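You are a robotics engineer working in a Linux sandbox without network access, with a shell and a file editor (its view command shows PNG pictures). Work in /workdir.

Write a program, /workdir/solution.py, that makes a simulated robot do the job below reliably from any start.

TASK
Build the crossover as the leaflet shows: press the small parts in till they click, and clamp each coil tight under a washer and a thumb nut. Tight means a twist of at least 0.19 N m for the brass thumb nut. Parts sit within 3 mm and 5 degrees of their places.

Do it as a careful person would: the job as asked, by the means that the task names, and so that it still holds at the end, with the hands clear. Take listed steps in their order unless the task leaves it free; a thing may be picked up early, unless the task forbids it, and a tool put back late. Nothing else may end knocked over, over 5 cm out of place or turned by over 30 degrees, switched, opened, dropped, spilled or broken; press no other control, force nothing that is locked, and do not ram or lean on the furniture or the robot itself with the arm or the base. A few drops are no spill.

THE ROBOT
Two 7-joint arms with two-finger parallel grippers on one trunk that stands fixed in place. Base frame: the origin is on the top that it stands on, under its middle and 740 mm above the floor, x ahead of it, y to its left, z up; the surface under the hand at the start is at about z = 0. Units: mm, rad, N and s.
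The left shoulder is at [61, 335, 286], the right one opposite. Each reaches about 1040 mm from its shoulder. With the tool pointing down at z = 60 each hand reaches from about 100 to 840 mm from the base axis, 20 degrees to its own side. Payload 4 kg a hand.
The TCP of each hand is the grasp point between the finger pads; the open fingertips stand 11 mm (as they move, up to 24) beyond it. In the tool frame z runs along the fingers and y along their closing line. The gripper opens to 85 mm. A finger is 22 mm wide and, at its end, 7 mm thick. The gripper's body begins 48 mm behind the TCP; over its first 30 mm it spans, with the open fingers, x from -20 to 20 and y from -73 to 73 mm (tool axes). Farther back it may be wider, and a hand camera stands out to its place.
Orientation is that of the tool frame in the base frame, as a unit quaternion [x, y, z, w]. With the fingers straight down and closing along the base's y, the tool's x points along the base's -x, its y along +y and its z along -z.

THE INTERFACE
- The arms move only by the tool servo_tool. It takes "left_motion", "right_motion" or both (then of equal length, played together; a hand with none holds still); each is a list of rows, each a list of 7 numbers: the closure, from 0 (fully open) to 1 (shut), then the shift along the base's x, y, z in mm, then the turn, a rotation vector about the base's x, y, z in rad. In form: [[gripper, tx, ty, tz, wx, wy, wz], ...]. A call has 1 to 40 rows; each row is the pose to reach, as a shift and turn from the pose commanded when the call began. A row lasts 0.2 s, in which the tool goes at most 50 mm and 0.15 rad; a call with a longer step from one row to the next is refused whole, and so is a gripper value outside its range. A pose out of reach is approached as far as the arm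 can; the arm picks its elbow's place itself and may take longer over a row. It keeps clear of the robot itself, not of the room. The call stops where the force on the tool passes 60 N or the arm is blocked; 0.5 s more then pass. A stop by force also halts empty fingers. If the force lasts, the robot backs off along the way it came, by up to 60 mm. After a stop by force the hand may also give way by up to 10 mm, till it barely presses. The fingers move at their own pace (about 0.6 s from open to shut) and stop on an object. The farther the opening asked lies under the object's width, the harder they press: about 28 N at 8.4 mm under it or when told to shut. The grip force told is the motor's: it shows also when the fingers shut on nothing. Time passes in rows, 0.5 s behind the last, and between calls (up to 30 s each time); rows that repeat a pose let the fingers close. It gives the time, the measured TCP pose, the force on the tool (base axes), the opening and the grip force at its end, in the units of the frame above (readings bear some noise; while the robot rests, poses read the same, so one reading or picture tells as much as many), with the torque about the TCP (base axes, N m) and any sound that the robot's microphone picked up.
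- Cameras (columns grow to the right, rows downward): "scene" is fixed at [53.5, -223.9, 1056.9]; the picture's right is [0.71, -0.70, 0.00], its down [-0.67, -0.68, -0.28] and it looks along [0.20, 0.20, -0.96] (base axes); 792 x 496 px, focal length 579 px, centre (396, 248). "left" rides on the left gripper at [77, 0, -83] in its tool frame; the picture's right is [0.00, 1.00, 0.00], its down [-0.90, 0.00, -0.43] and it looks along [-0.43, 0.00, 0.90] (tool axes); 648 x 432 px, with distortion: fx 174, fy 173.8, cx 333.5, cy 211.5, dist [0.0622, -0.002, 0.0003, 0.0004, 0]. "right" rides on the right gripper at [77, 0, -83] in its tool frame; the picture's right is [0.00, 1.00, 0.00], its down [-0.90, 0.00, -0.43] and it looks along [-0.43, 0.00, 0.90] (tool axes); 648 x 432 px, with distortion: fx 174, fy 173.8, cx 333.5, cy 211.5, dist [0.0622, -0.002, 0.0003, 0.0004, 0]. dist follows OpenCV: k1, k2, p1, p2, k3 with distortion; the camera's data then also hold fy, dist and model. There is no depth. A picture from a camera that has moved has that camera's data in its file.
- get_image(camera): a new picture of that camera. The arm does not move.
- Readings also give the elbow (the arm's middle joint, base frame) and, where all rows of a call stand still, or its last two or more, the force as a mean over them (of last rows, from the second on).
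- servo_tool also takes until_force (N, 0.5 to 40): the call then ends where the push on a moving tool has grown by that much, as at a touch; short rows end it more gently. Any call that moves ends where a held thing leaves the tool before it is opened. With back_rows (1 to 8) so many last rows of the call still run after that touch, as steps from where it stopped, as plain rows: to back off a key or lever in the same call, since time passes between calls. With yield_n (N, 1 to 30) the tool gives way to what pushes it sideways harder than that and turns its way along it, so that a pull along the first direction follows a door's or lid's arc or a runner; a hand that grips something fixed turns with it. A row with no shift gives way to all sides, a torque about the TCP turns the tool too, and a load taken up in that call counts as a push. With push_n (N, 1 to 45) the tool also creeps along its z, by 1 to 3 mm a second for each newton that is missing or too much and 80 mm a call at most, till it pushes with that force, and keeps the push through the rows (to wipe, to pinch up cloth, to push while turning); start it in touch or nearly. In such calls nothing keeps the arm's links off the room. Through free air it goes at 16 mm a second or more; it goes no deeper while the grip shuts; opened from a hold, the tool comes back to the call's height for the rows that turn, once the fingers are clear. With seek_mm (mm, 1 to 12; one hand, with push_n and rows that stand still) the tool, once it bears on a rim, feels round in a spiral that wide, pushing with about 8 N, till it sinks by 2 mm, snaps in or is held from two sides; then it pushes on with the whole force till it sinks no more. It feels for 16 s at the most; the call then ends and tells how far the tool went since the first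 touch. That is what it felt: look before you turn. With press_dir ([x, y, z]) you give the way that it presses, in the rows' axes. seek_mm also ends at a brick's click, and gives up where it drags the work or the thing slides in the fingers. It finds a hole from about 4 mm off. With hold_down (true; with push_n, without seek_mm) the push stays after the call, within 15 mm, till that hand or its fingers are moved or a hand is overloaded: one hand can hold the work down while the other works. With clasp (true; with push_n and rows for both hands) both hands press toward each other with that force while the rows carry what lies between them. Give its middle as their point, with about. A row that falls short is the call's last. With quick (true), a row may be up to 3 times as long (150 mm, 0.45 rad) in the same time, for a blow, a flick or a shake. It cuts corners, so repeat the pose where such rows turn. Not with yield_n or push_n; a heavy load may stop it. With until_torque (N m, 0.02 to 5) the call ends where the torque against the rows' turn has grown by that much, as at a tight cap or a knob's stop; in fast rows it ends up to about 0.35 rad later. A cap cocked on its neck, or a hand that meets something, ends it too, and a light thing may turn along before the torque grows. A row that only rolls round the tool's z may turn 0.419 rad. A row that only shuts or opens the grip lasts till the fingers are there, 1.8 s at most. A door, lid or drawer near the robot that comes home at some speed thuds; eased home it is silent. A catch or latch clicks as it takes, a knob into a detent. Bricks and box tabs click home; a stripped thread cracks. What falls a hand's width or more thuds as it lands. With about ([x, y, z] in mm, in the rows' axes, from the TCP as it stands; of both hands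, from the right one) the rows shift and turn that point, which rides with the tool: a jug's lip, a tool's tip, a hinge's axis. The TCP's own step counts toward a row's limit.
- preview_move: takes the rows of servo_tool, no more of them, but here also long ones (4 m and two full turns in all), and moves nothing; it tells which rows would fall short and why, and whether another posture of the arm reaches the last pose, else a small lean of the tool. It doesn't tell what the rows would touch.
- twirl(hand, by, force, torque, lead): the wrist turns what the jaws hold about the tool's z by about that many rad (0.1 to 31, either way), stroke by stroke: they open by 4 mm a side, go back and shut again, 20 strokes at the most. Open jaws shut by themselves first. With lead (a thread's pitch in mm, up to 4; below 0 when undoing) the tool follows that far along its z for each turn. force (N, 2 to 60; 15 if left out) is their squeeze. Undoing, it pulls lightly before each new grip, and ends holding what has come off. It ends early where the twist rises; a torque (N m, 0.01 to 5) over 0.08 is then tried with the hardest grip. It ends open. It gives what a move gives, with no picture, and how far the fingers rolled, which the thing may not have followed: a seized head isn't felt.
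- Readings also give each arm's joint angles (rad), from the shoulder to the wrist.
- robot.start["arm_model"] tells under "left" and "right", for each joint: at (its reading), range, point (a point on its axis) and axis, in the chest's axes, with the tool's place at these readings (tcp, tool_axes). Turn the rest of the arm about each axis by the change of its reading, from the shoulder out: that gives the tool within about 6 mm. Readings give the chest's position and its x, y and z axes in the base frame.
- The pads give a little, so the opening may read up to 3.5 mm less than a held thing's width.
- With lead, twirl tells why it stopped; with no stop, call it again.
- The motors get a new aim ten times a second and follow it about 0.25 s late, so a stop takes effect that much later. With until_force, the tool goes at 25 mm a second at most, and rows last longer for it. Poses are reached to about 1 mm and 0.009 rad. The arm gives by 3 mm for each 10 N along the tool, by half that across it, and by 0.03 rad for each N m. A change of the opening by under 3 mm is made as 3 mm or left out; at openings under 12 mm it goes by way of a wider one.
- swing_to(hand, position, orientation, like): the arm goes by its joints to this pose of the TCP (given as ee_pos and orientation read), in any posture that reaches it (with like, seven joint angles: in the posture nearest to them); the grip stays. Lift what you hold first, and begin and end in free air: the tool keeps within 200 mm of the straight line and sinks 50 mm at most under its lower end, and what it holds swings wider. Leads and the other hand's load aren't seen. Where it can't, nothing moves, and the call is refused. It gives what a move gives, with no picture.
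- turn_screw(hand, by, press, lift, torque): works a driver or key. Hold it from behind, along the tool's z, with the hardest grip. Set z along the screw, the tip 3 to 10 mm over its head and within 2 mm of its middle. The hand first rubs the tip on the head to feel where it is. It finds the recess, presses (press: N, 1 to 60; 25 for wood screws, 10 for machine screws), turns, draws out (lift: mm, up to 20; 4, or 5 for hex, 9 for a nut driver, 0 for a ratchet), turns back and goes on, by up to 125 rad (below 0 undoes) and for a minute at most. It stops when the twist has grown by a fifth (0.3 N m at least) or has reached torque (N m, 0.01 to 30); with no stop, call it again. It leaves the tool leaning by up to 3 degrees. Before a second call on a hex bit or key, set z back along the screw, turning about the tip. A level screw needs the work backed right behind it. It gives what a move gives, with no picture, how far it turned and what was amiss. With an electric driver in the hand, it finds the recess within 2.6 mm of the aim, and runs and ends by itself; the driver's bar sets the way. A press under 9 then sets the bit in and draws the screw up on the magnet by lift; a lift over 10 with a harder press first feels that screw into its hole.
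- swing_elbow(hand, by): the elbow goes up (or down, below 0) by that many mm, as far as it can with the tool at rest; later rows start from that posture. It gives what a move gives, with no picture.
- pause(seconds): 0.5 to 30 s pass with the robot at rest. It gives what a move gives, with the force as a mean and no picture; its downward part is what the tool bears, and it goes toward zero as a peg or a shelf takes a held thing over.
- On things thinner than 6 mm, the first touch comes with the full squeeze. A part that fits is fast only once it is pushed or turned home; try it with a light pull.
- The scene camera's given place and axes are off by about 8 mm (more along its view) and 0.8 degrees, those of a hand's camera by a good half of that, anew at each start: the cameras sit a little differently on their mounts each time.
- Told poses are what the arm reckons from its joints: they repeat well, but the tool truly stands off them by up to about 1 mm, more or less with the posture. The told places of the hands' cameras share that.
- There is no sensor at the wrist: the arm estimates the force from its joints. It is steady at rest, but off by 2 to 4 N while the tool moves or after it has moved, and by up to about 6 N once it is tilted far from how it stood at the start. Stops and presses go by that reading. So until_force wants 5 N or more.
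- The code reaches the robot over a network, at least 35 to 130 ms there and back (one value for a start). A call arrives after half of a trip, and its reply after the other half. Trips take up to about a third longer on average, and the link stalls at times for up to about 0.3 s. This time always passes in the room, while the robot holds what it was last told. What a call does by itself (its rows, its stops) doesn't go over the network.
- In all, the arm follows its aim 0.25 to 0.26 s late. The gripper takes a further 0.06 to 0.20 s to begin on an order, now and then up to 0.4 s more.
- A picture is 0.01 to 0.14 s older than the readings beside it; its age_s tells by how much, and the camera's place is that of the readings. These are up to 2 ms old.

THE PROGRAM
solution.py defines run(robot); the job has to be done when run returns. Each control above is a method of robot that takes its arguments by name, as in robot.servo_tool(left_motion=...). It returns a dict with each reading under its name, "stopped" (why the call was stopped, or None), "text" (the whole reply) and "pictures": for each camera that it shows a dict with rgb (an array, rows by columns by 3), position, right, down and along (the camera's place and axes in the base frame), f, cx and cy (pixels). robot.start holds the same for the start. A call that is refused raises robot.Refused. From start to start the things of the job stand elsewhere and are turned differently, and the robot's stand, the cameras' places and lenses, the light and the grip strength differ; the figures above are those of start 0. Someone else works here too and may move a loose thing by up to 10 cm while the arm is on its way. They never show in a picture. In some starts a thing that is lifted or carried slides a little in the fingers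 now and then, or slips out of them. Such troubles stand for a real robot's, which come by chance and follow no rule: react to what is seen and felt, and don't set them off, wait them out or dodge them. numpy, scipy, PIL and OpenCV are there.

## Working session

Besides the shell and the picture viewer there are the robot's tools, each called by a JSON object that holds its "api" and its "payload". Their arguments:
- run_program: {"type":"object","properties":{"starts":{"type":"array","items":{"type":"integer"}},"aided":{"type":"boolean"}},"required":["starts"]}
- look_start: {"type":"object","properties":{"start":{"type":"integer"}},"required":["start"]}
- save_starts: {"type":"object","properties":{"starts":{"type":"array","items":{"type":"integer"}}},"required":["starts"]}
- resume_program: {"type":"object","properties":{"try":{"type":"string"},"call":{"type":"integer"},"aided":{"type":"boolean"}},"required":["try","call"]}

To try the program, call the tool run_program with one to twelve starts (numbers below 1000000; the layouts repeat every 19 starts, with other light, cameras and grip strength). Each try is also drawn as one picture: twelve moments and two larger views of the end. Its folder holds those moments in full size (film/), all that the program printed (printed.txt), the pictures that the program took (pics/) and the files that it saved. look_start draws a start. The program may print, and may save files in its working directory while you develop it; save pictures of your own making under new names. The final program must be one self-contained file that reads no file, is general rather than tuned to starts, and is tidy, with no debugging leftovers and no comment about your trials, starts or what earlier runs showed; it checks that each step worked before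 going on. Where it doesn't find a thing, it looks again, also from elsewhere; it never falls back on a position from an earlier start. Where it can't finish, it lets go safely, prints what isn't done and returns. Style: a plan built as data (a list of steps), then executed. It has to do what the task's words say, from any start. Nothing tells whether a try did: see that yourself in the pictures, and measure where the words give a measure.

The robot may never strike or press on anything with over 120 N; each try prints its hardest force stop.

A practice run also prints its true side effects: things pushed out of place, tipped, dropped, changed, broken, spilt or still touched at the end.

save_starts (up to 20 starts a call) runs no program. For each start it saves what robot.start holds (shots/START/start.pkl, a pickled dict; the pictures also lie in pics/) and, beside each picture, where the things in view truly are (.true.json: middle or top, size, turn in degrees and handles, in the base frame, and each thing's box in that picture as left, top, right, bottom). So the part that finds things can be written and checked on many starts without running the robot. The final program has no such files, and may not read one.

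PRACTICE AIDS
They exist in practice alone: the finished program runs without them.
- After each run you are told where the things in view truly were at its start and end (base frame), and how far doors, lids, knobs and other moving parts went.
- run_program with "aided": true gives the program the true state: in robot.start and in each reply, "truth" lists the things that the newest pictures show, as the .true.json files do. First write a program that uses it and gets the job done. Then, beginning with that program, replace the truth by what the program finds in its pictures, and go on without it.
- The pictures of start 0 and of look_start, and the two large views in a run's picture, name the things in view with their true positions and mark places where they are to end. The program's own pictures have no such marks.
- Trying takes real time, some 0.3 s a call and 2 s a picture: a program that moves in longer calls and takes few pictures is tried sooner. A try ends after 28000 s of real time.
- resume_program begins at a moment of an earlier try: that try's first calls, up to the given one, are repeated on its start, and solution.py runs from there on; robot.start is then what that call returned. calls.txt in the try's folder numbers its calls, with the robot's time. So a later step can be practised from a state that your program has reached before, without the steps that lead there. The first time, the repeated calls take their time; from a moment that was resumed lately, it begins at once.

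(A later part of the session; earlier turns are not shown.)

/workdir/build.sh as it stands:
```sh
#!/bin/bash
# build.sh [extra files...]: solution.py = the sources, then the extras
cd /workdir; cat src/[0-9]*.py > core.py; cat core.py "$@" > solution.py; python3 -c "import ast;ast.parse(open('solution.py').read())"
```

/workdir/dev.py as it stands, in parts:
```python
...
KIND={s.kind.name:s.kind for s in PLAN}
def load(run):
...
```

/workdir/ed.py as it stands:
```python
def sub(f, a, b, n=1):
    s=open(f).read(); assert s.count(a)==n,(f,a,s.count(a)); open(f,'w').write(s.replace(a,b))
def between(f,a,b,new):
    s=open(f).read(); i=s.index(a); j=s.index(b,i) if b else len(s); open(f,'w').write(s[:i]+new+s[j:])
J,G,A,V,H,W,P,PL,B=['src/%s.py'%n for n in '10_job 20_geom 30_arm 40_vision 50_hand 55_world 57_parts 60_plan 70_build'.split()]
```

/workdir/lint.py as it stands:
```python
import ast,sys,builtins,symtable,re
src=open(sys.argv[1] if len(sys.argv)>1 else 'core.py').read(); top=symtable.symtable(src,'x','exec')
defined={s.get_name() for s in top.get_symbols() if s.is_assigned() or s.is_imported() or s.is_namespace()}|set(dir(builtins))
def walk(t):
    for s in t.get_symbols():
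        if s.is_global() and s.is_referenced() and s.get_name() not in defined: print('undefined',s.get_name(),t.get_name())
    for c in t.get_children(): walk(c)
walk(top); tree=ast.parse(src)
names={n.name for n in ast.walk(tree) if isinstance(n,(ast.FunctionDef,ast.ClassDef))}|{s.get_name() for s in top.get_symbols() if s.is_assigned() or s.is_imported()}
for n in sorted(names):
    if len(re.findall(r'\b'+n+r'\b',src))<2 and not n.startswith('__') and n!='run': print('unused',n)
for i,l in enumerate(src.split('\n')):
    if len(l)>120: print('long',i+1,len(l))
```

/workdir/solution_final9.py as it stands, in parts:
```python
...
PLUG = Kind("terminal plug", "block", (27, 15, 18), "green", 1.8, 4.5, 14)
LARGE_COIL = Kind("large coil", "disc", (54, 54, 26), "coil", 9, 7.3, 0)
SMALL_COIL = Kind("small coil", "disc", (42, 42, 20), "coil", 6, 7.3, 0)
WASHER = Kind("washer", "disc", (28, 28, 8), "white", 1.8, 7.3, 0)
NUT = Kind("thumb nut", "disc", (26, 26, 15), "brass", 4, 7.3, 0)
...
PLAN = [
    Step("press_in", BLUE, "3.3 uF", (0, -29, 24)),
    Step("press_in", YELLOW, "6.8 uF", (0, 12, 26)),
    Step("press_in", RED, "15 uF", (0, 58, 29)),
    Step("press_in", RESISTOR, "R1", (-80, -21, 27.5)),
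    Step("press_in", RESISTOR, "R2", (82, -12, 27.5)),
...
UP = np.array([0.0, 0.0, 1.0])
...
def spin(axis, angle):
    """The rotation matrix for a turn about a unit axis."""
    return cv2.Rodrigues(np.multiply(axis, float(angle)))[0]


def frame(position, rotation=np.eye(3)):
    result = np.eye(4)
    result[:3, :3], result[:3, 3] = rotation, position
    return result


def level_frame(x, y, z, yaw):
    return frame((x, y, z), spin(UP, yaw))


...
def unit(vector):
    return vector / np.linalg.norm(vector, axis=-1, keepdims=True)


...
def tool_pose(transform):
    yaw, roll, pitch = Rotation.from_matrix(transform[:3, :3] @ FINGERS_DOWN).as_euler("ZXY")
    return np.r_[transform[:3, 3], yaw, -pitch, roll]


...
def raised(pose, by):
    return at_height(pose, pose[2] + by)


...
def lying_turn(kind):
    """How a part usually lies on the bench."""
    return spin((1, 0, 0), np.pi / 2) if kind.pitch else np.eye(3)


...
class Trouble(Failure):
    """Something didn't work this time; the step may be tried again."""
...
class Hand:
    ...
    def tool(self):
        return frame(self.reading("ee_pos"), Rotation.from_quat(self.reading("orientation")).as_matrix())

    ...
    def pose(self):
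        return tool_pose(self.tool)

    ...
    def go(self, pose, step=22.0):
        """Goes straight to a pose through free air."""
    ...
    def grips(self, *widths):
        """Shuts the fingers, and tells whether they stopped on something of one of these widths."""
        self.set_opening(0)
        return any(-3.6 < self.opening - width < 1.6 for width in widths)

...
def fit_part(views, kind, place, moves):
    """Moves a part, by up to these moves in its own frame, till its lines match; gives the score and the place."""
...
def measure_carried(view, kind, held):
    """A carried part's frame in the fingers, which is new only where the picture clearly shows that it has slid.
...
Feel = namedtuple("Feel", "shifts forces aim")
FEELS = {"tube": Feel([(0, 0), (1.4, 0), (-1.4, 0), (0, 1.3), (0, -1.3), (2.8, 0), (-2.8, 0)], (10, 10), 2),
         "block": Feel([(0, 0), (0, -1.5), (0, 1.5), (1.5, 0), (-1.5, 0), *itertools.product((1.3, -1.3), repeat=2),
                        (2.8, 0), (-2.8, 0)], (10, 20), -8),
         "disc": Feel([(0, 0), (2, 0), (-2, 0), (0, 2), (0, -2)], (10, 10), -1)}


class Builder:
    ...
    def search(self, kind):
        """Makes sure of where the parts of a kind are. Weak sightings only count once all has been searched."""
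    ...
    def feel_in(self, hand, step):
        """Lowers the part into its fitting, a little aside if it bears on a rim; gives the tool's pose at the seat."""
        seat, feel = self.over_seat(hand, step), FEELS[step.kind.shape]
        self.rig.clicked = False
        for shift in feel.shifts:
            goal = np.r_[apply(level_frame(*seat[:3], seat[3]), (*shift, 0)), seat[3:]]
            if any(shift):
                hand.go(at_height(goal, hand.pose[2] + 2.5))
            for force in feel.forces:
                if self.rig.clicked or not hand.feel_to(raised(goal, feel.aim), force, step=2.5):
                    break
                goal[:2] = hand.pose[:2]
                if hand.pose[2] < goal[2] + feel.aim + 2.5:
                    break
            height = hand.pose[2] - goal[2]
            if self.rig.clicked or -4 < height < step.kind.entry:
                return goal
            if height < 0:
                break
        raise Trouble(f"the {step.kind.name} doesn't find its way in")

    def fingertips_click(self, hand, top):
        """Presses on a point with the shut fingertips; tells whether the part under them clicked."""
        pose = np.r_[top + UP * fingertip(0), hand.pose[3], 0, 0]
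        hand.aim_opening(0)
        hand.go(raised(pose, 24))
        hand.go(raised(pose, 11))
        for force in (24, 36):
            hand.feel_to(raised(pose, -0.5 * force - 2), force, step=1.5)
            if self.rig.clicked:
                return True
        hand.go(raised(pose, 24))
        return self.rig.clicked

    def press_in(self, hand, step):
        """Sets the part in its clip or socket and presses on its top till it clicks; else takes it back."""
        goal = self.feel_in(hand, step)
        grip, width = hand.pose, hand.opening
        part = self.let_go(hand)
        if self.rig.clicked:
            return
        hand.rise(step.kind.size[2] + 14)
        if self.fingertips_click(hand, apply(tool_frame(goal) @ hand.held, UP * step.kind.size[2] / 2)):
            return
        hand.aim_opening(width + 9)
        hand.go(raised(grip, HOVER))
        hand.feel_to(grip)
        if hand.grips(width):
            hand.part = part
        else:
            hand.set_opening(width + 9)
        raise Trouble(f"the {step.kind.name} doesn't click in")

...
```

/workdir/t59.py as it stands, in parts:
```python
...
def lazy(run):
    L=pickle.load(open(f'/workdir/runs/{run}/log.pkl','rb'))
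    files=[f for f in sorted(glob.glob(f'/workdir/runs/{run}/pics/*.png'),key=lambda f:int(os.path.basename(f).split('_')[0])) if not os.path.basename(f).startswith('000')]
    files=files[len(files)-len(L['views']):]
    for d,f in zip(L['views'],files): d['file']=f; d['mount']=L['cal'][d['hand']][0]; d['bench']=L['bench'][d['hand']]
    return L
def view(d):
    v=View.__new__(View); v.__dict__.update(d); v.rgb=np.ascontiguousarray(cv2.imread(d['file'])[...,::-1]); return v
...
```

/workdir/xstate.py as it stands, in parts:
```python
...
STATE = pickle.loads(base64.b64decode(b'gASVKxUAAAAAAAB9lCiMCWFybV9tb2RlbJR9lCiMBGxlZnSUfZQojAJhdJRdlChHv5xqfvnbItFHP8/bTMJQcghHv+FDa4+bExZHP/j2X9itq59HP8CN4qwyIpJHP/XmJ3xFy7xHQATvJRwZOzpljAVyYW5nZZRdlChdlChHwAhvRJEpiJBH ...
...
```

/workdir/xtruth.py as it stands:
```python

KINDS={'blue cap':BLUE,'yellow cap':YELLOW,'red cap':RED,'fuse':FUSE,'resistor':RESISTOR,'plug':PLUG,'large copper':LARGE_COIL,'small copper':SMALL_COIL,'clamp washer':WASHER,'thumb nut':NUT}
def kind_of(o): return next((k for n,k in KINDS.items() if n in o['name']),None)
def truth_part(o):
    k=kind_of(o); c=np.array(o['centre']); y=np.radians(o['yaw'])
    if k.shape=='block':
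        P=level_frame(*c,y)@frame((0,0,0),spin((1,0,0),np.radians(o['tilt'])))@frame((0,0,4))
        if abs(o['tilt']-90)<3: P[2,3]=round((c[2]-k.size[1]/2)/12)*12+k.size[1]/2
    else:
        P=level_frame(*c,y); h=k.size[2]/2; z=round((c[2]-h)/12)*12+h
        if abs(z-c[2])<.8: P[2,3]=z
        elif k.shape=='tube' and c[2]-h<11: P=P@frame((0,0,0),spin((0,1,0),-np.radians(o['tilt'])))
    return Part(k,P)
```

View /workdir/v/a.png

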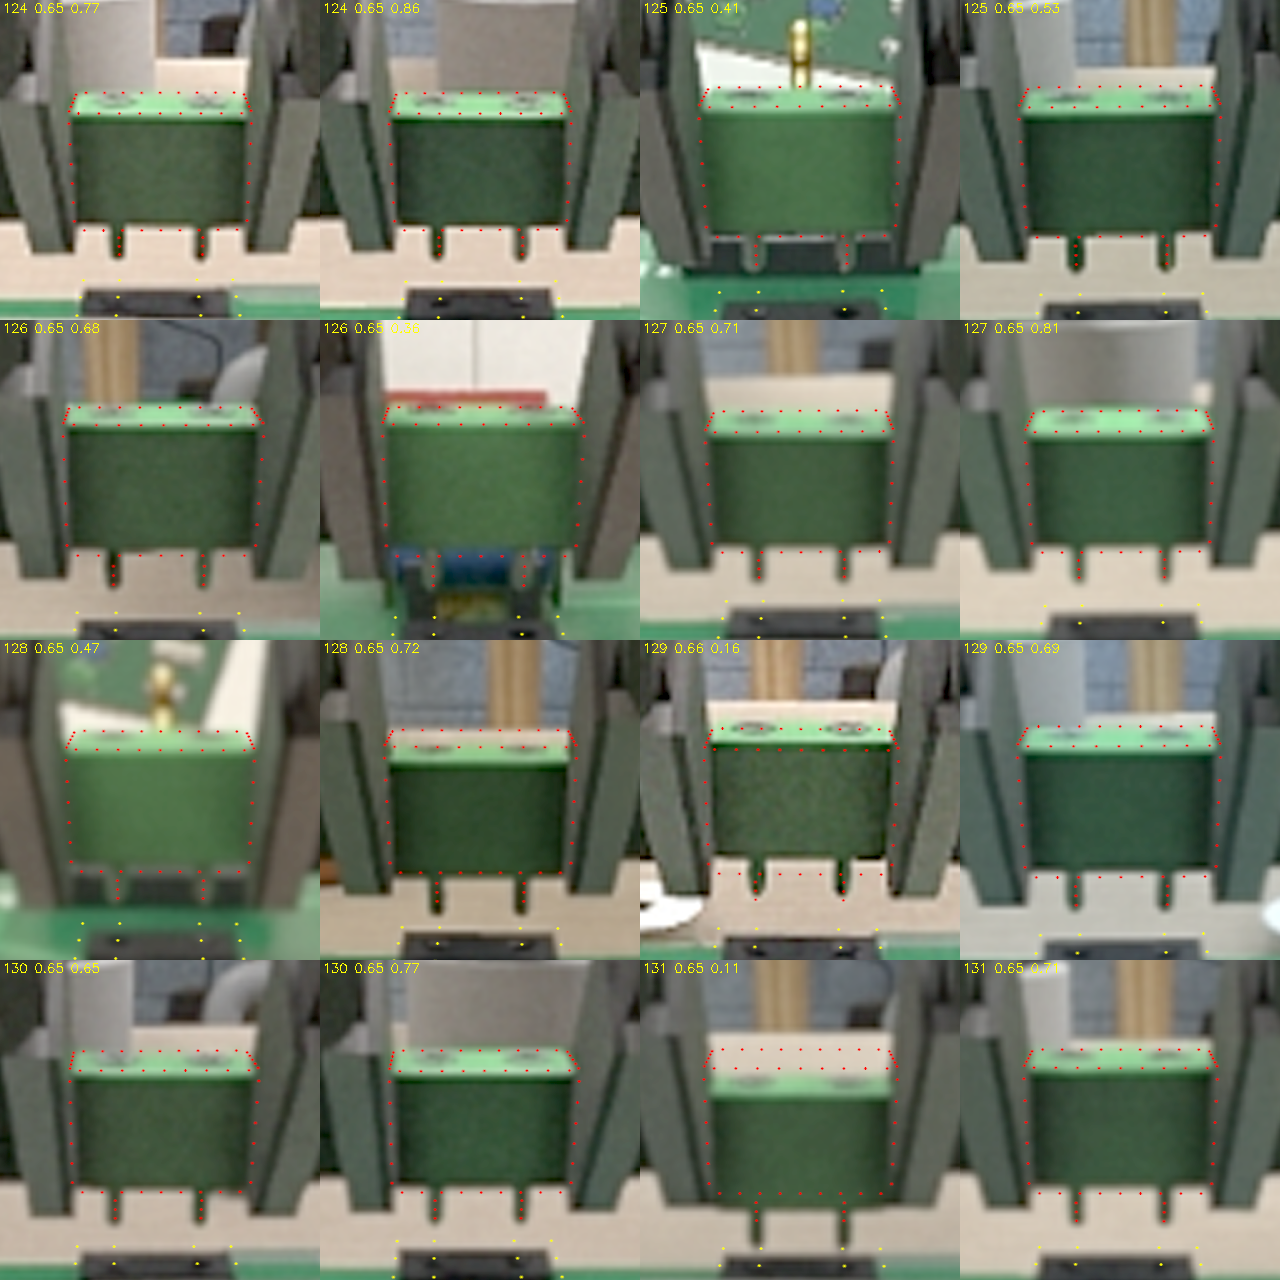

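```bash
cd /workdir; cat > t94.py <<'EOF'
import glob,re,collections
C=collections.Counter(); rows=[]
for f in sorted(glob.glob('runs/0[34]*_start*/trace.txt')):
    L=open(f).read().split('\n'); i=0
    for i,l in enumerate(L):
        m=re.match(r'\s+GOAL (.*) \[(.*)\]',l)
        if not m or m[1] not in('resistor','terminal plug','fuse','blue capacitor','yellow capacitor','red capacitor'): continue
        z=float(m[2].split(',')[2]); seg=[]
        for k in L[i+1:]:
            if 'press_in' not in k: break
            seg.append(k)
        feel=[k for k in seg if 'feel_to<feel_in' in k]; goes=[k for k in seg if ' go<feel_in' in k]; tips=[k for k in seg if 'feel_to<fingertips' in k]
        ck=lambda S:any('click' in k.split('Tz')[1] or 'snap' in k.split('Tz')[1] for k in S)
        Z=lambda k:float(re.search(r'-> \[(.*?)\]',k)[1].split()[2])
        how='feel' if ck(feel) else 'tips' if ck(tips) else 'other' if ck(seg) else 'NONE'
        C[m[1],how,'shifts>0' if goes else '']+=1
        if m[1] in('resistor','terminal plug') and (how!='feel' or goes) or how=='NONE': rows.append((f[5:-10],m[1],how,len(goes),[round(Z(k)-z,1) for k in feel][-4:],[round(Z(k),1) for k in tips]))
for k in sorted(C): print(k,C[k])
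for r in rows: print(*r)
EOF
python3 t94.py | cut -c1-170 | head -120
```

```text
('blue capacitor', 'tips', '') 65
('fuse', 'NONE', '') 1
('fuse', 'NONE', 'shifts>0') 2
('fuse', 'other', '') 1
('fuse', 'tips', '') 58
('red capacitor', 'tips', '') 62
('red capacitor', 'tips', 'shifts>0') 1
('resistor', 'NONE', '') 9
('resistor', 'NONE', 'shifts>0') 11
('resistor', 'feel', '') 49
('resistor', 'feel', 'shifts>0') 28
('resistor', 'tips', '') 32
('resistor', 'tips', 'shifts>0') 13
('terminal plug', 'NONE', '') 5
('terminal plug', 'feel', '') 116
('terminal plug', 'feel', 'shifts>0') 6
('yellow capacitor', 'tips', '') 60
('yellow capacitor', 'tips', 'shifts>0') 1
030_start43 resistor NONE 1 [6.2, 4.2, -2.4, -2.0] [51.8, 52.0, 51.6, 52.1]
030_start43 resistor NONE 0 [-0.7, -0.7, -0.1] [57.8, 57.8]
030_start43 resistor NONE 0 [-0.6, -0.9, -0.6] [58.0, 58.0]
030_start43 resistor NONE 0 [0.3, 0.3] [57.9, 57.9]
030_start43 resistor NONE 0 [0.7, 0.5, 0.6] [57.9, 57.9]
030_start46 resistor tips 0 [5.7, 2.1] [58.0]
030_start47 resistor feel 1 [6.3, 6.8, 0.9, 1.0] []
030_start47 resistor NONE 3 [4.8, 2.2, -2.3, -1.8] [46.6, 44.9, 45.1]
030_start48 resistor feel 1 [9.1, 7.9, -0.4, -0.4] []
030_start48 resistor feel 2 [6.9, 6.7, 0.8, 0.8] []
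030_start53 resistor feel 3 [6.7, 6.3, 0.5, 0.6] []
031_start54 resistor feel 2 [6.4, 4.6, 0.3, 0.3] []
031_start56 resistor feel 1 [7.1, 5.5, 0.1, 0.3] []
031_start56 resistor NONE 5 [7.5, 7.4, 7.1, 6.2] []
031_start56 resistor tips 0 [6.0, 0.8] [58.0]
031_start57 resistor tips 2 [7.0, 6.0, 1.0, 1.1] [57.6]
031_start57 resistor tips 0 [6.7, 1.7, 1.8] [58.0]
031_start57 terminal plug feel 1 [7.2, 6.0, -0.6, -0.4] []
031_start58 resistor tips 0 [6.6, 0.8] [57.9]
031_start58 resistor feel 2 [6.1, 6.0, 0.6, 0.6] []
031_start59 resistor feel 1 [5.7, 5.7, -0.9, -0.8] []
031_start59 fuse NONE 0 [6.9, 6.8] [58.4, 57.2]
031_start59 fuse NONE 7 [10.9, 6.4, 6.3, 6.4] [58.5, 58.3]
031_start60 resistor tips 0 [6.0, 0.6, 0.6] [58.3]
031_start61 resistor feel 2 [6.3, 5.6, -0.0, 0.3] []
031_start61 terminal plug feel 4 [8.9, 7.7, 0.7, 0.8] []
031_start62 resistor tips 0 [5.5, 0.8, 0.7] [58.3]
031_start62 resistor feel 4 [7.2, 4.6, 0.2, 0.2] []
031_start63 resistor NONE 6 [6.2, 6.1, 6.7, 6.8] []
031_start63 resistor NONE 5 [6.5, 6.0, 7.0, 7.0] []
031_start63 resistor feel 2 [6.4, 5.5, -0.9, -1.0] []
031_start63 resistor tips 2 [6.5, 4.4, 0.5, 0.5] [57.9]
031_start65 resistor tips 0 [5.8, 1.2] [58.3]
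031_start65 resistor tips 0 [6.3, 0.8] [58.2]
033_start70 resistor NONE 0 [-0.6, -0.7, -0.7] [58.1, 58.1]
033_start70 resistor NONE 0 [2.0, 1.1, 1.1] [57.9, 57.9]
033_start71 resistor tips 1 [6.6, 6.4, 4.9, 1.2] [58.3]
033_start71 terminal plug NONE 0 [-0.7, -0.7, -0.6] [70.8, 70.8]
033_start71 terminal plug NONE 0 [-0.2, -0.3] [70.7, 70.6]
033_start71 terminal plug feel 2 [7.4, 6.5, -0.4, -0.3] []
033_start72 resistor NONE 0 [-0.5, -0.5, -0.5] [58.0, 58.0]
033_start72 resistor tips 0 [6.3, 0.4, 0.4] [58.2]
033_start72 terminal plug NONE 0 [-0.9, -0.9, -0.9] [65.2, 65.2]
033_start73 resistor tips 0 [4.5, 0.4, 0.4] [58.0]
033_start74 terminal plug NONE 0 [2.3, 2.3] [65.2, 65.1]
033_start74 terminal plug NONE 0 [-0.3, -0.3] [65.1, 65.1]
033_start75 terminal plug feel 1 [6.8, 6.6, -0.4, -0.4] []
034_start80 resistor feel 2 [6.2, 6.3, -0.2, -0.2] []
034_start81 resistor tips 0 [6.8, 1.6] [58.2]
034_start81 resistor tips 2 [7.2, 7.5, 6.3, 1.8] [58.4]
034_start82 resistor feel 3 [7.2, 5.6, 0.0, 0.1] []
034_start82 resistor feel 2 [6.6, 5.4, 1.2, 1.3] []
034_start82 fuse NONE 1 [5.6, 5.5, 5.2, 5.1] [54.5, 54.9]
034_start83 resistor tips 0 [5.7, -0.1, -0.1] [57.9]
034_start84 resistor tips 0 [6.1, 1.6] [58.5]
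034_start84 resistor NONE 6 [7.2, 7.4, 7.2, 7.2] []
034_start84 resistor NONE 4 [7.7, 7.6, 7.4, 7.4] []
034_start84 resistor NONE 6 [7.7, 7.2, 7.2, 7.2] []
034_start84 resistor tips 0 [6.5, 1.9] [58.4]
034_start85 resistor tips 1 [5.8, 7.0, 1.1, 1.2] [58.1]
034_start86 resistor tips 0 [6.0, 1.2, 1.3] [58.3]
034_start86 resistor NONE 6 [6.5, 6.4, 7.2, 7.2] []
034_start86 resistor feel 1 [7.6, 7.9, 0.8, 0.9] []
034_start87 resistor NONE 8 [6.8, 6.3, 7.3, 7.2] []
034_start87 resistor feel 2 [6.4, 6.1, -0.4, -0.3] []
034_start87 resistor tips 0 [6.0, 1.6] [58.1]
034_start88 resistor feel 3 [7.6, 7.7, 0.1, 0.2] []
034_start89 resistor tips 0 [4.7, 1.2] [58.2]
034_start89 resistor tips 1 [6.0, 4.9, 0.9, 0.9] [58.5]
034_start91 resistor feel 4 [4.9, 7.5, 0.8, 0.9] []
035_start84 resistor NONE 0 [] []
036_start84 resistor NONE 0 [] []
040_start102 resistor feel 1 [6.6, 5.5, -0.1, 0.1] []
040_start102 resistor tips 1 [6.7, 4.7, 1.8, 1.9] [57.7]
040_start106 resistor tips 0 [5.4, 1.2] [58.2]
040_start106 resistor tips 2 [6.2, 5.8, 5.6, 1.2] [58.4]
041_start112 resistor feel 2 [6.2, 6.2, 0.1, 0.1] []
041_start112 resistor tips 0 [6.3, 0.7] [57.9]
041_start114 resistor tips 8 [7.0, 4.4, 1.9, 1.9] [58.8]
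041_start115 resistor feel 2 [7.5, 5.4, 0.1, 0.2] []
041_start115 resistor tips 3 [7.0, 5.7, 0.7, 0.8] [57.6]
041_start115 terminal plug feel 2 [7.9, 5.8, -0.2, -0.1] []
041_start116 resistor tips 0 [6.1, 1.9, 2.0] [57.9]
041_start116 resistor feel 1 [7.1, 7.1, 0.9, 1.0] []
041_start117 resistor tips 0 [4.4, 0.6] [57.9]
041_start118 resistor NONE 1 [7.0, 5.8, 0.5, 0.7] [45.8, 45.7, 45.8]
041_start118 resistor tips 1 [6.2, 3.8, 1.5, 1.6] [57.9]
041_start119 resistor tips 0 [6.5, 0.8, 0.8] [57.7]
041_start120 resistor tips 0 [5.7, 3.3] [58.5]
041_start120 resistor feel 1 [6.3, 6.2, 0.2, 0.3] []
041_start122 resistor feel 3 [7.1, 6.1, 0.0, 0.1] []
041_start123 resistor tips 0 [3.7, 0.1] [57.8]
044_start125 resistor feel 1 [6.5, 6.4, -0.2, -0.1] []
044_start126 resistor tips 0 [5.3, 0.5] [57.9]
044_start127 resistor tips 0 [4.3, 0.4, 0.4] [57.6]
044_start127 resistor feel 1 [5.4, 5.8, -0.6, -0.5] []
044_start128 resistor tips 1 [6.5, 7.8, 1.6, 1.7] [58.1, 58.3]
044_start129 resistor tips 0 [6.2, 1.1, 1.2] [58.0]
044_start129 resistor tips 0 [5.9, 0.3, 0.2] [57.9]
044_start129 terminal plug feel 4 [7.2, 7.4, -1.4, -1.1] []
044_start130 resistor tips 0 [6.6, 1.1] [57.9]
044_start131 resistor tips 0 [6.1, 0.4, 0.4] [57.6]
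```

```bash
cd /workdir; python3 t94.py | cut -c1-170 | tail -n +121; cat > t95.py <<'EOF'
from dev import *
from t59 import lazy,view
import re
def depth_fit(v,kind,held):
    place=v.tool@held; R=place[:3,:3].T
    along=unit(place[:3,3]-v.eye); across=unit(np.cross(v.tool[:3,1],along)); across*=-np.sign(across[2])
    mv=lambda d:np.r_[R@d,0,0,0]; out=[]
    for d in np.arange(-8,8.1,1):
        s,p=fit_part([v],kind,frame(d*along)@place,[mv(3*across),mv(0.7*v.tool[:3,1])]); out.append((s,d,(p[:3,3]-place[:3,3])@across))
    return max(out),out[8]
if __name__=='__main__':
  for f in sorted(glob.glob('runs/04[014]_start*/log.pkl'))[int(sys.argv[1])::2]:
    run=f.split('/')[1]; L=lazy(run); T=open(f'runs/{run}/trace.txt').read().split('\n')
    for d in L['views']:
        if d['part'] in('resistor','terminal plug') and d['caller']=='over_seat':
            v=view(d); k=KIND[d['part']]; held=measure_carried(v,k,d['held'])
            i=next(i for i,l in enumerate(T) if l.startswith(f"{d['call']+1} ")); seg=[]
            for l in T[i:]:
                if 'press_in' not in l and 'GOAL' not in l: break
                seg.append(l)
            n=sum(' go<feel_in' in l for l in seg); ok=any('click' in l.split('Tz')[-1] or 'snap' in l.split('Tz')[-1] for l in seg)
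            (s,dd,a),(s0,_,a0)=depth_fit(v,k,held)
            print(run,k.name[:4],f'tilt {tool_pose(v.tool)[4]:.2f} slid {np.linalg.norm(held[:3,3]-d["held"][:3,3]):.1f} firm {fit_part([v],k,v.tool@held,[np.r_[.01,0,0,0,0,0]])[0]:.2f} s0 {s0:.2f} best {s:.2f} depth {dd:.0f} across {a:.1f} shifts {n}','' if ok else 'FAIL',flush=True)
EOF
export OPENBLAS_NUM_THREADS=1; python3 t95.py 0 > /tmp/a0.txt & python3 t95.py 1 > /tmp/a1.txt; wait; cat /tmp/a0.txt /tmp/a1.txt | sort -k2,2 -k14,14n | cut -c5-
```

```text
044_start132 resistor tips 0 [5.6, 0.6, 0.6] [57.9]
044_start132 resistor feel 2 [7.7, 6.7, 0.0, 0.0] []
044_start134 resistor tips 0 [6.1, 0.5, 0.6] [57.6]
044_start135 resistor feel 1 [6.8, 5.1, 0.7, 0.9] []
044_start135 resistor tips 4 [8.3, 8.2, 5.7, 2.6] [58.6]
start120 resi tilt 0.65 slid 0.0 firm 0.35 s0 0.48 best 0.58 depth -8 across 0.3 shifts 0 FAIL
start130 resi tilt 0.65 slid 0.0 firm 0.48 s0 0.54 best 0.58 depth -8 across 0.5 shifts 0 FAIL
start119 resi tilt 0.65 slid 0.0 firm 0.38 s0 0.46 best 0.59 depth -7 across 0.9 shifts 0 FAIL
start127 resi tilt 0.65 slid 0.0 firm 0.17 s0 0.45 best 0.51 depth -7 across -0.5 shifts 0 FAIL
start113 resi tilt 0.65 slid 0.0 firm 0.22 s0 0.35 best 0.49 depth -6 across -0.2 shifts 0 FAIL
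start124 resi tilt 0.65 slid 0.0 firm 0.39 s0 0.47 best 0.57 depth -6 across 0.2 shifts 0 FAIL
start133 resi tilt 0.65 slid 0.0 firm 0.52 s0 0.67 best 0.69 depth -6 across 0.5 shifts 0 FAIL
start132 resi tilt 0.65 slid 0.0 firm 0.58 s0 0.67 best 0.72 depth -5 across 0.5 shifts 0 FAIL
start113 resi tilt 0.65 slid 0.0 firm 0.66 s0 0.69 best 0.70 depth -1 across 0.2 shifts 0 FAIL
start122 resi tilt 0.65 slid 0.0 firm 0.51 s0 0.60 best 0.60 depth 0 across -0.0 shifts 0 FAIL
start102 resi tilt 0.65 slid 0.0 firm 0.24 s0 0.62 best 0.63 depth 1 across -0.8 shifts 0 FAIL
start112 resi tilt 0.65 slid 0.0 firm 0.37 s0 0.56 best 0.57 depth 1 across -0.6 shifts 0 FAIL
start112 resi tilt 0.65 slid 0.0 firm 0.66 s0 0.67 best 0.69 depth 1 across -0.2 shifts 0 FAIL
start120 resi tilt 0.65 slid 0.0 firm 0.17 s0 0.51 best 0.52 depth 1 across -0.6 shifts 0 FAIL
start121 resi tilt 0.65 slid 0.0 firm 0.37 s0 0.52 best 0.52 depth 1 across -0.3 shifts 0 FAIL
start122 resi tilt 0.65 slid 2.2 firm 0.52 s0 0.56 best 0.58 depth 1 across -0.0 shifts 0 FAIL
start125 resi tilt 0.65 slid 1.6 firm 0.52 s0 0.56 best 0.57 depth 1 across 0.1 shifts 0 FAIL
start127 resi tilt 0.65 slid 0.0 firm 0.35 s0 0.59 best 0.61 depth 1 across -0.8 shifts 0 FAIL
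start131 resi tilt 0.65 slid 0.0 firm 0.34 s0 0.46 best 0.46 depth 1 across -0.3 shifts 0 FAIL
start114 resi tilt 0.65 slid 0.0 firm 0.18 s0 0.55 best 0.56 depth 2 across -0.9 shifts 0 FAIL
start115 resi tilt 0.53 slid 0.0 firm 0.67 s0 0.68 best 0.72 depth 2 across 0.0 shifts 0 FAIL
start118 resi tilt 0.65 slid 0.0 firm 0.44 s0 0.51 best 0.54 depth 2 across -0.4 shifts 0 FAIL
start119 resi tilt 0.64 slid 0.0 firm 0.52 s0 0.62 best 0.65 depth 2 across -0.4 shifts 0 FAIL
start124 resi tilt 0.65 slid 0.0 firm 0.56 s0 0.59 best 0.60 depth 2 across -0.0 shifts 0 FAIL
start125 resi tilt 0.65 slid 2.9 firm 0.63 s0 0.65 best 0.69 depth 2 across -0.1 shifts 0 FAIL
start126 resi tilt 0.65 slid 0.0 firm 0.46 s0 0.65 best 0.68 depth 2 across -0.5 shifts 0 FAIL
start128 resi tilt 0.65 slid 0.0 firm 0.36 s0 0.38 best 0.39 depth 2 across -0.0 shifts 0 FAIL
start129 resi tilt 0.65 slid 0.0 firm 0.48 s0 0.58 best 0.63 depth 2 across -0.3 shifts 0 FAIL
start131 resi tilt 0.65 slid 0.0 firm 0.49 s0 0.57 best 0.63 depth 2 across -0.3 shifts 0 FAIL
start135 resi tilt 0.65 slid 0.0 firm 0.53 s0 0.57 best 0.59 depth 2 across -0.2 shifts 0 FAIL
start106 resi tilt 0.65 slid 0.0 firm 0.45 s0 0.49 best 0.53 depth 3 across -0.5 shifts 0 FAIL
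start117 resi tilt 0.65 slid 0.0 firm 0.39 s0 0.60 best 0.63 depth 3 across -0.8 shifts 0 FAIL
start123 resi tilt 0.65 slid 0.0 firm 0.42 s0 0.60 best 0.61 depth 3 across -1.2 shifts 0 FAIL
start134 resi tilt 0.65 slid 0.0 firm 0.38 s0 0.64 best 0.66 depth 3 across -0.8 shifts 0 FAIL
start135 resi tilt 0.66 slid 0.0 firm 0.54 s0 0.60 best 0.64 depth 3 across -0.0 shifts 0 FAIL
start102 resi tilt 0.65 slid 3.0 firm 0.49 s0 0.52 best 0.62 depth 4 across -0.1 shifts 0 FAIL
start116 resi tilt 0.65 slid 0.0 firm 0.51 s0 0.60 best 0.64 depth 4 across -0.3 shifts 0 FAIL
start121 resi tilt 0.65 slid 0.0 firm 0.41 s0 0.49 best 0.62 depth 4 across -0.0 shifts 0 FAIL
start132 resi tilt 0.65 slid 0.0 firm 0.43 s0 0.56 best 0.56 depth 4 across -0.8 shifts 0 FAIL
start134 resi tilt 0.65 slid 0.0 firm 0.18 s0 0.50 best 0.59 depth 4 across -0.8 shifts 0 FAIL
start115 resi tilt 0.65 slid 0.0 firm 0.27 s0 0.44 best 0.54 depth 5 across -0.9 shifts 0 FAIL
start117 resi tilt 0.66 slid 0.0 firm 0.57 s0 0.66 best 0.71 depth 5 across -0.3 shifts 0 FAIL
start118 resi tilt 0.66 slid 0.0 firm 0.28 s0 0.35 best 0.46 depth 5 across -0.8 shifts 0 FAIL
start128 resi tilt 0.64 slid 0.0 firm 0.09 s0 0.36 best 0.44 depth 5 across -0.9 shifts 0 FAIL
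start130 resi tilt 0.65 slid 0.0 firm 0.33 s0 0.44 best 0.55 depth 5 across -0.5 shifts 0 FAIL
start126 resi tilt 0.65 slid 0.0 firm 0.48 s0 0.55 best 0.62 depth 6 across 0.1 shifts 0 FAIL
start116 resi tilt 0.65 slid 0.0 firm 0.31 s0 0.53 best 0.62 depth 7 across 0.3 shifts 0 FAIL
start123 resi tilt 0.65 slid 0.0 firm 0.41 s0 0.48 best 0.58 depth 7 across -0.6 shifts 0 FAIL
start106 resi tilt 0.65 slid 0.0 firm 0.18 s0 0.33 best 0.41 depth 8 across -0.9 shifts 0 FAIL
start114 resi tilt 0.66 slid 0.0 firm 0.44 s0 0.50 best 0.64 depth 8 across -0.5 shifts 0 FAIL
start118 resi tilt 0.65 slid 0.0 firm 0.36 s0 0.49 best 0.64 depth 8 across -0.9 shifts 0 FAIL
start129 resi tilt 0.65 slid 0.0 firm 0.19 s0 0.40 best 0.53 depth 8 across -0.9 shifts 0 FAIL
start133 resi tilt 0.65 slid 3.1 firm 0.62 s0 0.65 best 0.77 depth 8 across -0.2 shifts 0 FAIL
start114 term tilt 0.65 slid 0.0 firm 0.13 s0 0.50 best 0.53 depth -4 across 0.8 shifts 0 FAIL
start128 term tilt 0.65 slid 0.0 firm 0.48 s0 0.58 best 0.64 depth -3 across 0.5 shifts 0 FAIL
start117 term tilt 0.65 slid 0.0 firm 0.67 s0 0.73 best 0.76 depth -2 across 0.4 shifts 0 FAIL
start125 term tilt 0.65 slid 0.0 firm 0.41 s0 0.79 best 0.80 depth -2 across 0.8 shifts 0 FAIL
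start133 term tilt 0.65 slid 0.0 firm 0.31 s0 0.62 best 0.69 depth -2 across 0.6 shifts 0 FAIL
start130 term tilt 0.65 slid 0.0 firm 0.77 s0 0.83 best 0.87 depth 1 across -0.0 shifts 0 FAIL
start120 term tilt 0.65 slid 0.0 firm 0.69 s0 0.75 best 0.81 depth 2 across -0.3 shifts 0 FAIL
start127 term tilt 0.65 slid 0.0 firm 0.81 s0 0.85 best 0.87 depth 2 across -0.4 shifts 0 FAIL
start115 term tilt 0.65 slid 0.0 firm 0.53 s0 0.66 best 0.74 depth 3 across 0.1 shifts 0 FAIL
start118 term tilt 0.65 slid 0.0 firm 0.82 s0 0.92 best 0.97 depth 3 across 0.4 shifts 0 FAIL
start119 term tilt 0.65 slid 0.0 firm 0.29 s0 0.52 best 0.57 depth 3 across 0.8 shifts 0 FAIL
start121 term tilt 0.66 slid 0.0 firm 0.79 s0 0.79 best 0.89 depth 3 across 0.1 shifts 0 FAIL
start114 term tilt 0.65 slid 0.0 firm 0.77 s0 0.79 best 0.84 depth 4 across 0.0 shifts 0 FAIL
start120 term tilt 0.64 slid 0.0 firm 0.61 s0 0.62 best 0.71 depth 4 across 0.1 shifts 0 FAIL
start126 term tilt 0.65 slid 0.0 firm 0.68 s0 0.79 best 0.88 depth 4 across -0.5 shifts 0 FAIL
start133 term tilt 0.65 slid 0.0 firm 0.83 s0 0.87 best 0.93 depth 4 across 0.0 shifts 0 FAIL
start134 term tilt 0.65 slid 0.0 firm 0.85 s0 0.89 best 1.00 depth 4 across -0.0 shifts 0 FAIL
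start102 term tilt 0.65 slid 0.0 firm 0.55 s0 0.73 best 0.83 depth 5 across -0.5 shifts 0 FAIL
start102 term tilt 0.65 slid 0.0 firm 0.59 s0 0.68 best 0.77 depth 5 across 0.1 shifts 0 FAIL
start124 term tilt 0.65 slid 0.0 firm 0.86 s0 0.88 best 0.99 depth 5 across -0.1 shifts 0 FAIL
start125 term tilt 0.65 slid 0.0 firm 0.53 s0 0.76 best 0.93 depth 5 across 0.5 shifts 0 FAIL
start131 term tilt 0.65 slid 0.0 firm 0.71 s0 0.74 best 0.82 depth 5 across -0.0 shifts 0 FAIL
start106 term tilt 0.65 slid 0.0 firm 0.64 s0 0.69 best 0.75 depth 6 across -0.8 shifts 0 FAIL
start113 term tilt 0.65 slid 0.0 firm 0.54 s0 0.62 best 0.71 depth 6 across 0.4 shifts 0 FAIL
start115 term tilt 0.65 slid 0.0 firm 0.60 s0 0.68 best 0.78 depth 6 across 0.1 shifts 0 FAIL
start123 term tilt 0.65 slid 0.0 firm 0.50 s0 0.52 best 0.67 depth 6 across 0.0 shifts 0 FAIL
start132 term tilt 0.65 slid 4.1 firm 0.63 s0 0.68 best 0.87 depth 6 across -0.2 shifts 0 FAIL
start116 term tilt 0.65 slid 0.0 firm 0.44 s0 0.64 best 0.81 depth 7 across 0.3 shifts 0 FAIL
start117 term tilt 0.66 slid 0.0 firm 0.83 s0 0.85 best 0.96 depth 7 across -0.0 shifts 0 FAIL
start121 term tilt 0.65 slid 0.0 firm 0.72 s0 0.77 best 0.85 depth 7 across 0.1 shifts 0 FAIL
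start123 term tilt 0.53 slid 0.0 firm 0.47 s0 0.54 best 0.67 depth 7 across -0.6 shifts 0 FAIL
start124 term tilt 0.65 slid 0.0 firm 0.77 s0 0.81 best 0.85 depth 7 across -0.1 shifts 0 FAIL
start126 term tilt 0.65 slid 0.0 firm 0.36 s0 0.47 best 0.51 depth 7 across -0.3 shifts 0 FAIL
start129 term tilt 0.65 slid 0.0 firm 0.69 s0 0.73 best 0.90 depth 7 across 0.0 shifts 0 FAIL
start130 term tilt 0.65 slid 0.0 firm 0.65 s0 0.79 best 0.85 depth 7 across 0.2 shifts 0 FAIL
start131 term tilt 0.65 slid 3.7 firm 0.73 s0 0.76 best 0.87 depth 7 across -0.5 shifts 0 FAIL
start132 term tilt 0.65 slid 0.0 firm 0.70 s0 0.77 best 0.82 depth 7 across -0.8 shifts 0 FAIL
start106 term tilt 0.65 slid 0.0 firm 0.62 s0 0.63 best 0.72 depth 8 across -0.4 shifts 0 FAIL
start112 term tilt 0.65 slid 0.0 firm 0.52 s0 0.79 best 0.91 depth 8 across 0.5 shifts 0 FAIL
start112 term tilt 0.65 slid 0.0 firm 0.71 s0 0.73 best 0.92 depth 8 across -0.5 shifts 0 FAIL
start113 term tilt 0.65 slid 0.0 firm 0.60 s0 0.68 best 0.85 depth 8 across -0.1 shifts 0 FAIL
start116 term tilt 0.53 slid 4.0 firm 0.51 s0 0.53 best 0.76 depth 8 across -0.1 shifts 0 FAIL
start118 term tilt 0.65 slid 0.0 firm 0.63 s0 0.64 best 0.71 depth 8 across -0.4 shifts 0 FAIL
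start119 term tilt 0.53 slid 0.0 firm 0.33 s0 0.44 best 0.60 depth 8 across 0.1 shifts 0 FAIL
start122 term tilt 0.53 slid 0.0 firm 0.68 s0 0.71 best 0.82 depth 8 across -0.1 shifts 0 FAIL
start122 term tilt 0.65 slid 0.0 firm 0.77 s0 0.85 best 0.94 depth 8 across -0.5 shifts 0 FAIL
start127 term tilt 0.65 slid 0.0 firm 0.71 s0 0.75 best 0.85 depth 8 across -0.1 shifts 0 FAIL
start128 term tilt 0.65 slid 0.0 firm 0.72 s0 0.76 best 0.87 depth 8 across 1.6 shifts 0 FAIL
start129 term tilt 0.66 slid 0.0 firm 0.16 s0 0.68 best 0.93 depth 8 across -1.7 shifts 0 FAIL
start134 term tilt 0.65 slid 0.0 firm 0.79 s0 0.82 best 0.96 depth 8 across -0.5 shifts 0 FAIL
start135 term tilt 0.65 slid 0.0 firm 0.61 s0 0.71 best 0.88 depth 8 across 0.1 shifts 0 FAIL
start135 term tilt 0.65 slid 0.0 firm 0.69 s0 0.72 best 0.87 depth 8 across -0.3 shifts 0 FAIL
```

```bash
cd /workdir; cat > e92.py <<'EOF'
from ed import *
sub(B,'''FEELS = {"tube": Feel([(0, 0), (1.4, 0), (-1.4, 0), (0, 1.3), (0, -1.3), (2.8, 0), (-2.8, 0)], (10, 10), 2),
         "block": Feel([(0, 0), (0, -1.5), (0, 1.5), (1.5, 0), (-1.5, 0), *itertools.product((1.3, -1.3), repeat=2),
                        (2.8, 0), (-2.8, 0)], (10, 20), -8),
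         "disc": Feel([(0, 0), (2, 0), (-2, 0), (0, 2), (0, -2)], (10, 10), -1)}
''','''FEELS = {"tube": Feel([(0, 0), (1.4, 0), (-1.4, 0), (0, 1.3), (0, -1.3)], (10, 10), 2),
         "block": Feel([(0, 0), (0, -1.5), (0, 1.5), (1.5, 0), (-1.5, 0), *itertools.product((1.3, -1.3), repeat=2)],
                       (10, 20), -8),
         "disc": Feel([(0, 0), (2, 0), (-2, 0), (0, 2), (0, -2)], (10, 10), -1)}
WIDE_SHIFTS = [(2.8, 0), (-2.8, 0)]  # only after a fresh grip: a part that has slid would go down beside its fitting
''')
sub(B,'''        for shift in feel.shifts:
''','''        for shift in feel.shifts + (WIDE_SHIFTS if self.planner.failed else []):
''')
sub(B,'''            if self.rig.clicked:
                return True
        hand.go(raised(pose, 24))
''','''            if self.rig.clicked:
                return True
            if hand.pose[2] < pose[2] - 5:
                raise Trouble("the part has fallen off its fitting")
        hand.go(raised(pose, 24))
''')
sub(B,'''        if hand.grips(width):
            hand.part = part
''','''        if hand.grips(width) and hand.opening > width - 1:  # a socket is only a little narrower than its part
            hand.part = part
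''')
EOF
PYTHONPATH=. python3 e92.py; ./build.sh; python3 lint.py
cat > mk141.py <<'EOF'
from dev import *
import base64
cal,bench,held=pickle.load(open('s141.pkl','rb')); B=cal['left'][1]
L=pickle.load(open('runs/044_start124/log.pkl','rb')); print(L['start']['arm_model']['left']['point'][0])
S=pickle.load(open('shots/141/start.pkl','rb'))
parts=[(s.kind.name,B@frame(s.seat),s.fitting) for s in PLAN[:6]]
flat=lambda k,x,y,yaw=0:(k.name,frame((x,y,(np.abs(lying_turn(k))@k.size)[2]/2),spin(UP,np.radians(yaw))@lying_turn(k)),None)
parts+=[flat(LARGE_COIL,94,65),flat(WASHER,223,174),flat(SMALL_COIL,249,340),flat(WASHER,195,39),flat(NUT,319,405),flat(NUT,166,196),flat(PLUG,175,-18,120),flat(PLUG,255,-363,-105)]
d=dict(arm_model=S['arm_model'],cal=cal,bench=bench,leaflet=level_frame(568,95,0,np.radians(-99)),parts=parts,step=6,call=294,until=7,part=PLUG.name,hand='left',held=held,taken=np.array([175,-18,8.]))
open('xstate.py','w').write(f"\nimport pickle,base64\nSTATE = pickle.loads(base64.b64decode({base64.b64encode(pickle.dumps(d))!r}))\n_N[0] = STATE['call']\n"
 "FEELS['block'].shifts.extend(WIDE_SHIFTS)\n")
EOF
ls shots | head -30 | tr '\n' ' '
```

```text
0 1 10 11 12 13 14 15 16 17 18 2 3 4 5 6 7 8 9 
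```

{"api": "save_starts", "payload": {"starts": [141]}}

```text
shots/141: start.pkl, pics/000_scene.true.json, pics/000_right.true.json, pics/000_left.true.json
```

```bash
cd /workdir; python3 mk141.py; ./build.sh xtruth.py xlog.py xspy.py xstate.py xres.py; wc -c solution.py
```

```text
[60.0, 330.0, -128.3]
122041 solution.py
```

{"api": "resume_program", "payload": {"try": "045_start141", "call": 294}}

```text
start 141: the program ran to its end; ended at 646 s after 24 calls; force stops 0; side effects: none; picture: runs/047_start141/film.png
truly, at the start (base frame, mm): large copper coil middle [94.0, 65.0, 13.0], turned -164.0 degrees; nylon clamp washer middle [223.0, 174.0, 4.0], turned -174.0 degrees; small copper coil middle [249.0, 340.0, 10.0], turned -86.0 degrees; nylon clamp washer middle [195.0, 39.0, 4.0], turned 41.0 degrees; brass thumb nut middle [319.0, 405.0, 8.0], turned 159.0 degrees; brass thumb nut middle [166.0, 196.0, 8.0], turned -149.0 degrees; red capacitor middle [408.0, -388.0, 13.0], turned -2.0 degrees; yellow capacitor middle [209.0, -354.0, 10.0], turned 88.0 degrees; blue capacitor middle [496.0, -309.0, 8.0], turned -114.0 degrees; cartridge fuse middle [233.0, 17.0, 6.0], turned 51.0 degrees; ceramic resistor middle [179.0, -148.0, 7.0], turned -99.0 degrees; ceramic resistor middle [477.0, -169.0, 7.0], turned 149.0 degrees; terminal plug middle [117.0, -4.0, 8.0], turned -143.0 degrees; terminal plug middle [255.0, -363.0, 8.0], turned -105.0 degrees; leaflet middle [568.0, 95.0, 133.0], turned -99.0 degrees; spine board middle [340.0, -436.0, 50.0], turned 0.0 degrees
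truly, at the end (base frame, mm): large copper coil middle [94.0, 65.0, 13.0], turned -164.0 degrees; nylon clamp washer middle [223.0, 174.0, 4.0], turned -174.0 degrees; small copper coil middle [249.0, 340.0, 10.0], turned -86.0 degrees; nylon clamp washer middle [195.0, 39.0, 4.0], turned 41.0 degrees; brass thumb nut middle [319.0, 405.0, 8.0], turned 159.0 degrees; brass thumb nut middle [166.0, 196.0, 8.0], turned -149.0 degrees; red capacitor middle [398.0, 19.0, 29.0], turned 90.0 degrees; yellow capacitor middle [352.0, 20.0, 26.0], turned 90.0 degrees; blue capacitor middle [311.0, 21.0, 24.0], turned 90.0 degrees; cartridge fuse middle [282.0, -63.0, 22.0], turned 90.0 degrees; ceramic resistor middle [319.0, 100.0, 24.0], turned -90.0 degrees; ceramic resistor middle [328.0, -62.0, 24.0], turned 90.0 degrees; terminal plug middle [276.0, 100.0, 26.0], turned -90.0 degrees; terminal plug middle [255.0, -363.0, 8.0], turned -105.0 degrees; deflector board middle [290.0, -544.0, 50.0], turned 0.0 degrees; long divider middle [340.0, -508.0, 50.0], turned 0.0 degrees
real 52 s; sim 646.1
```

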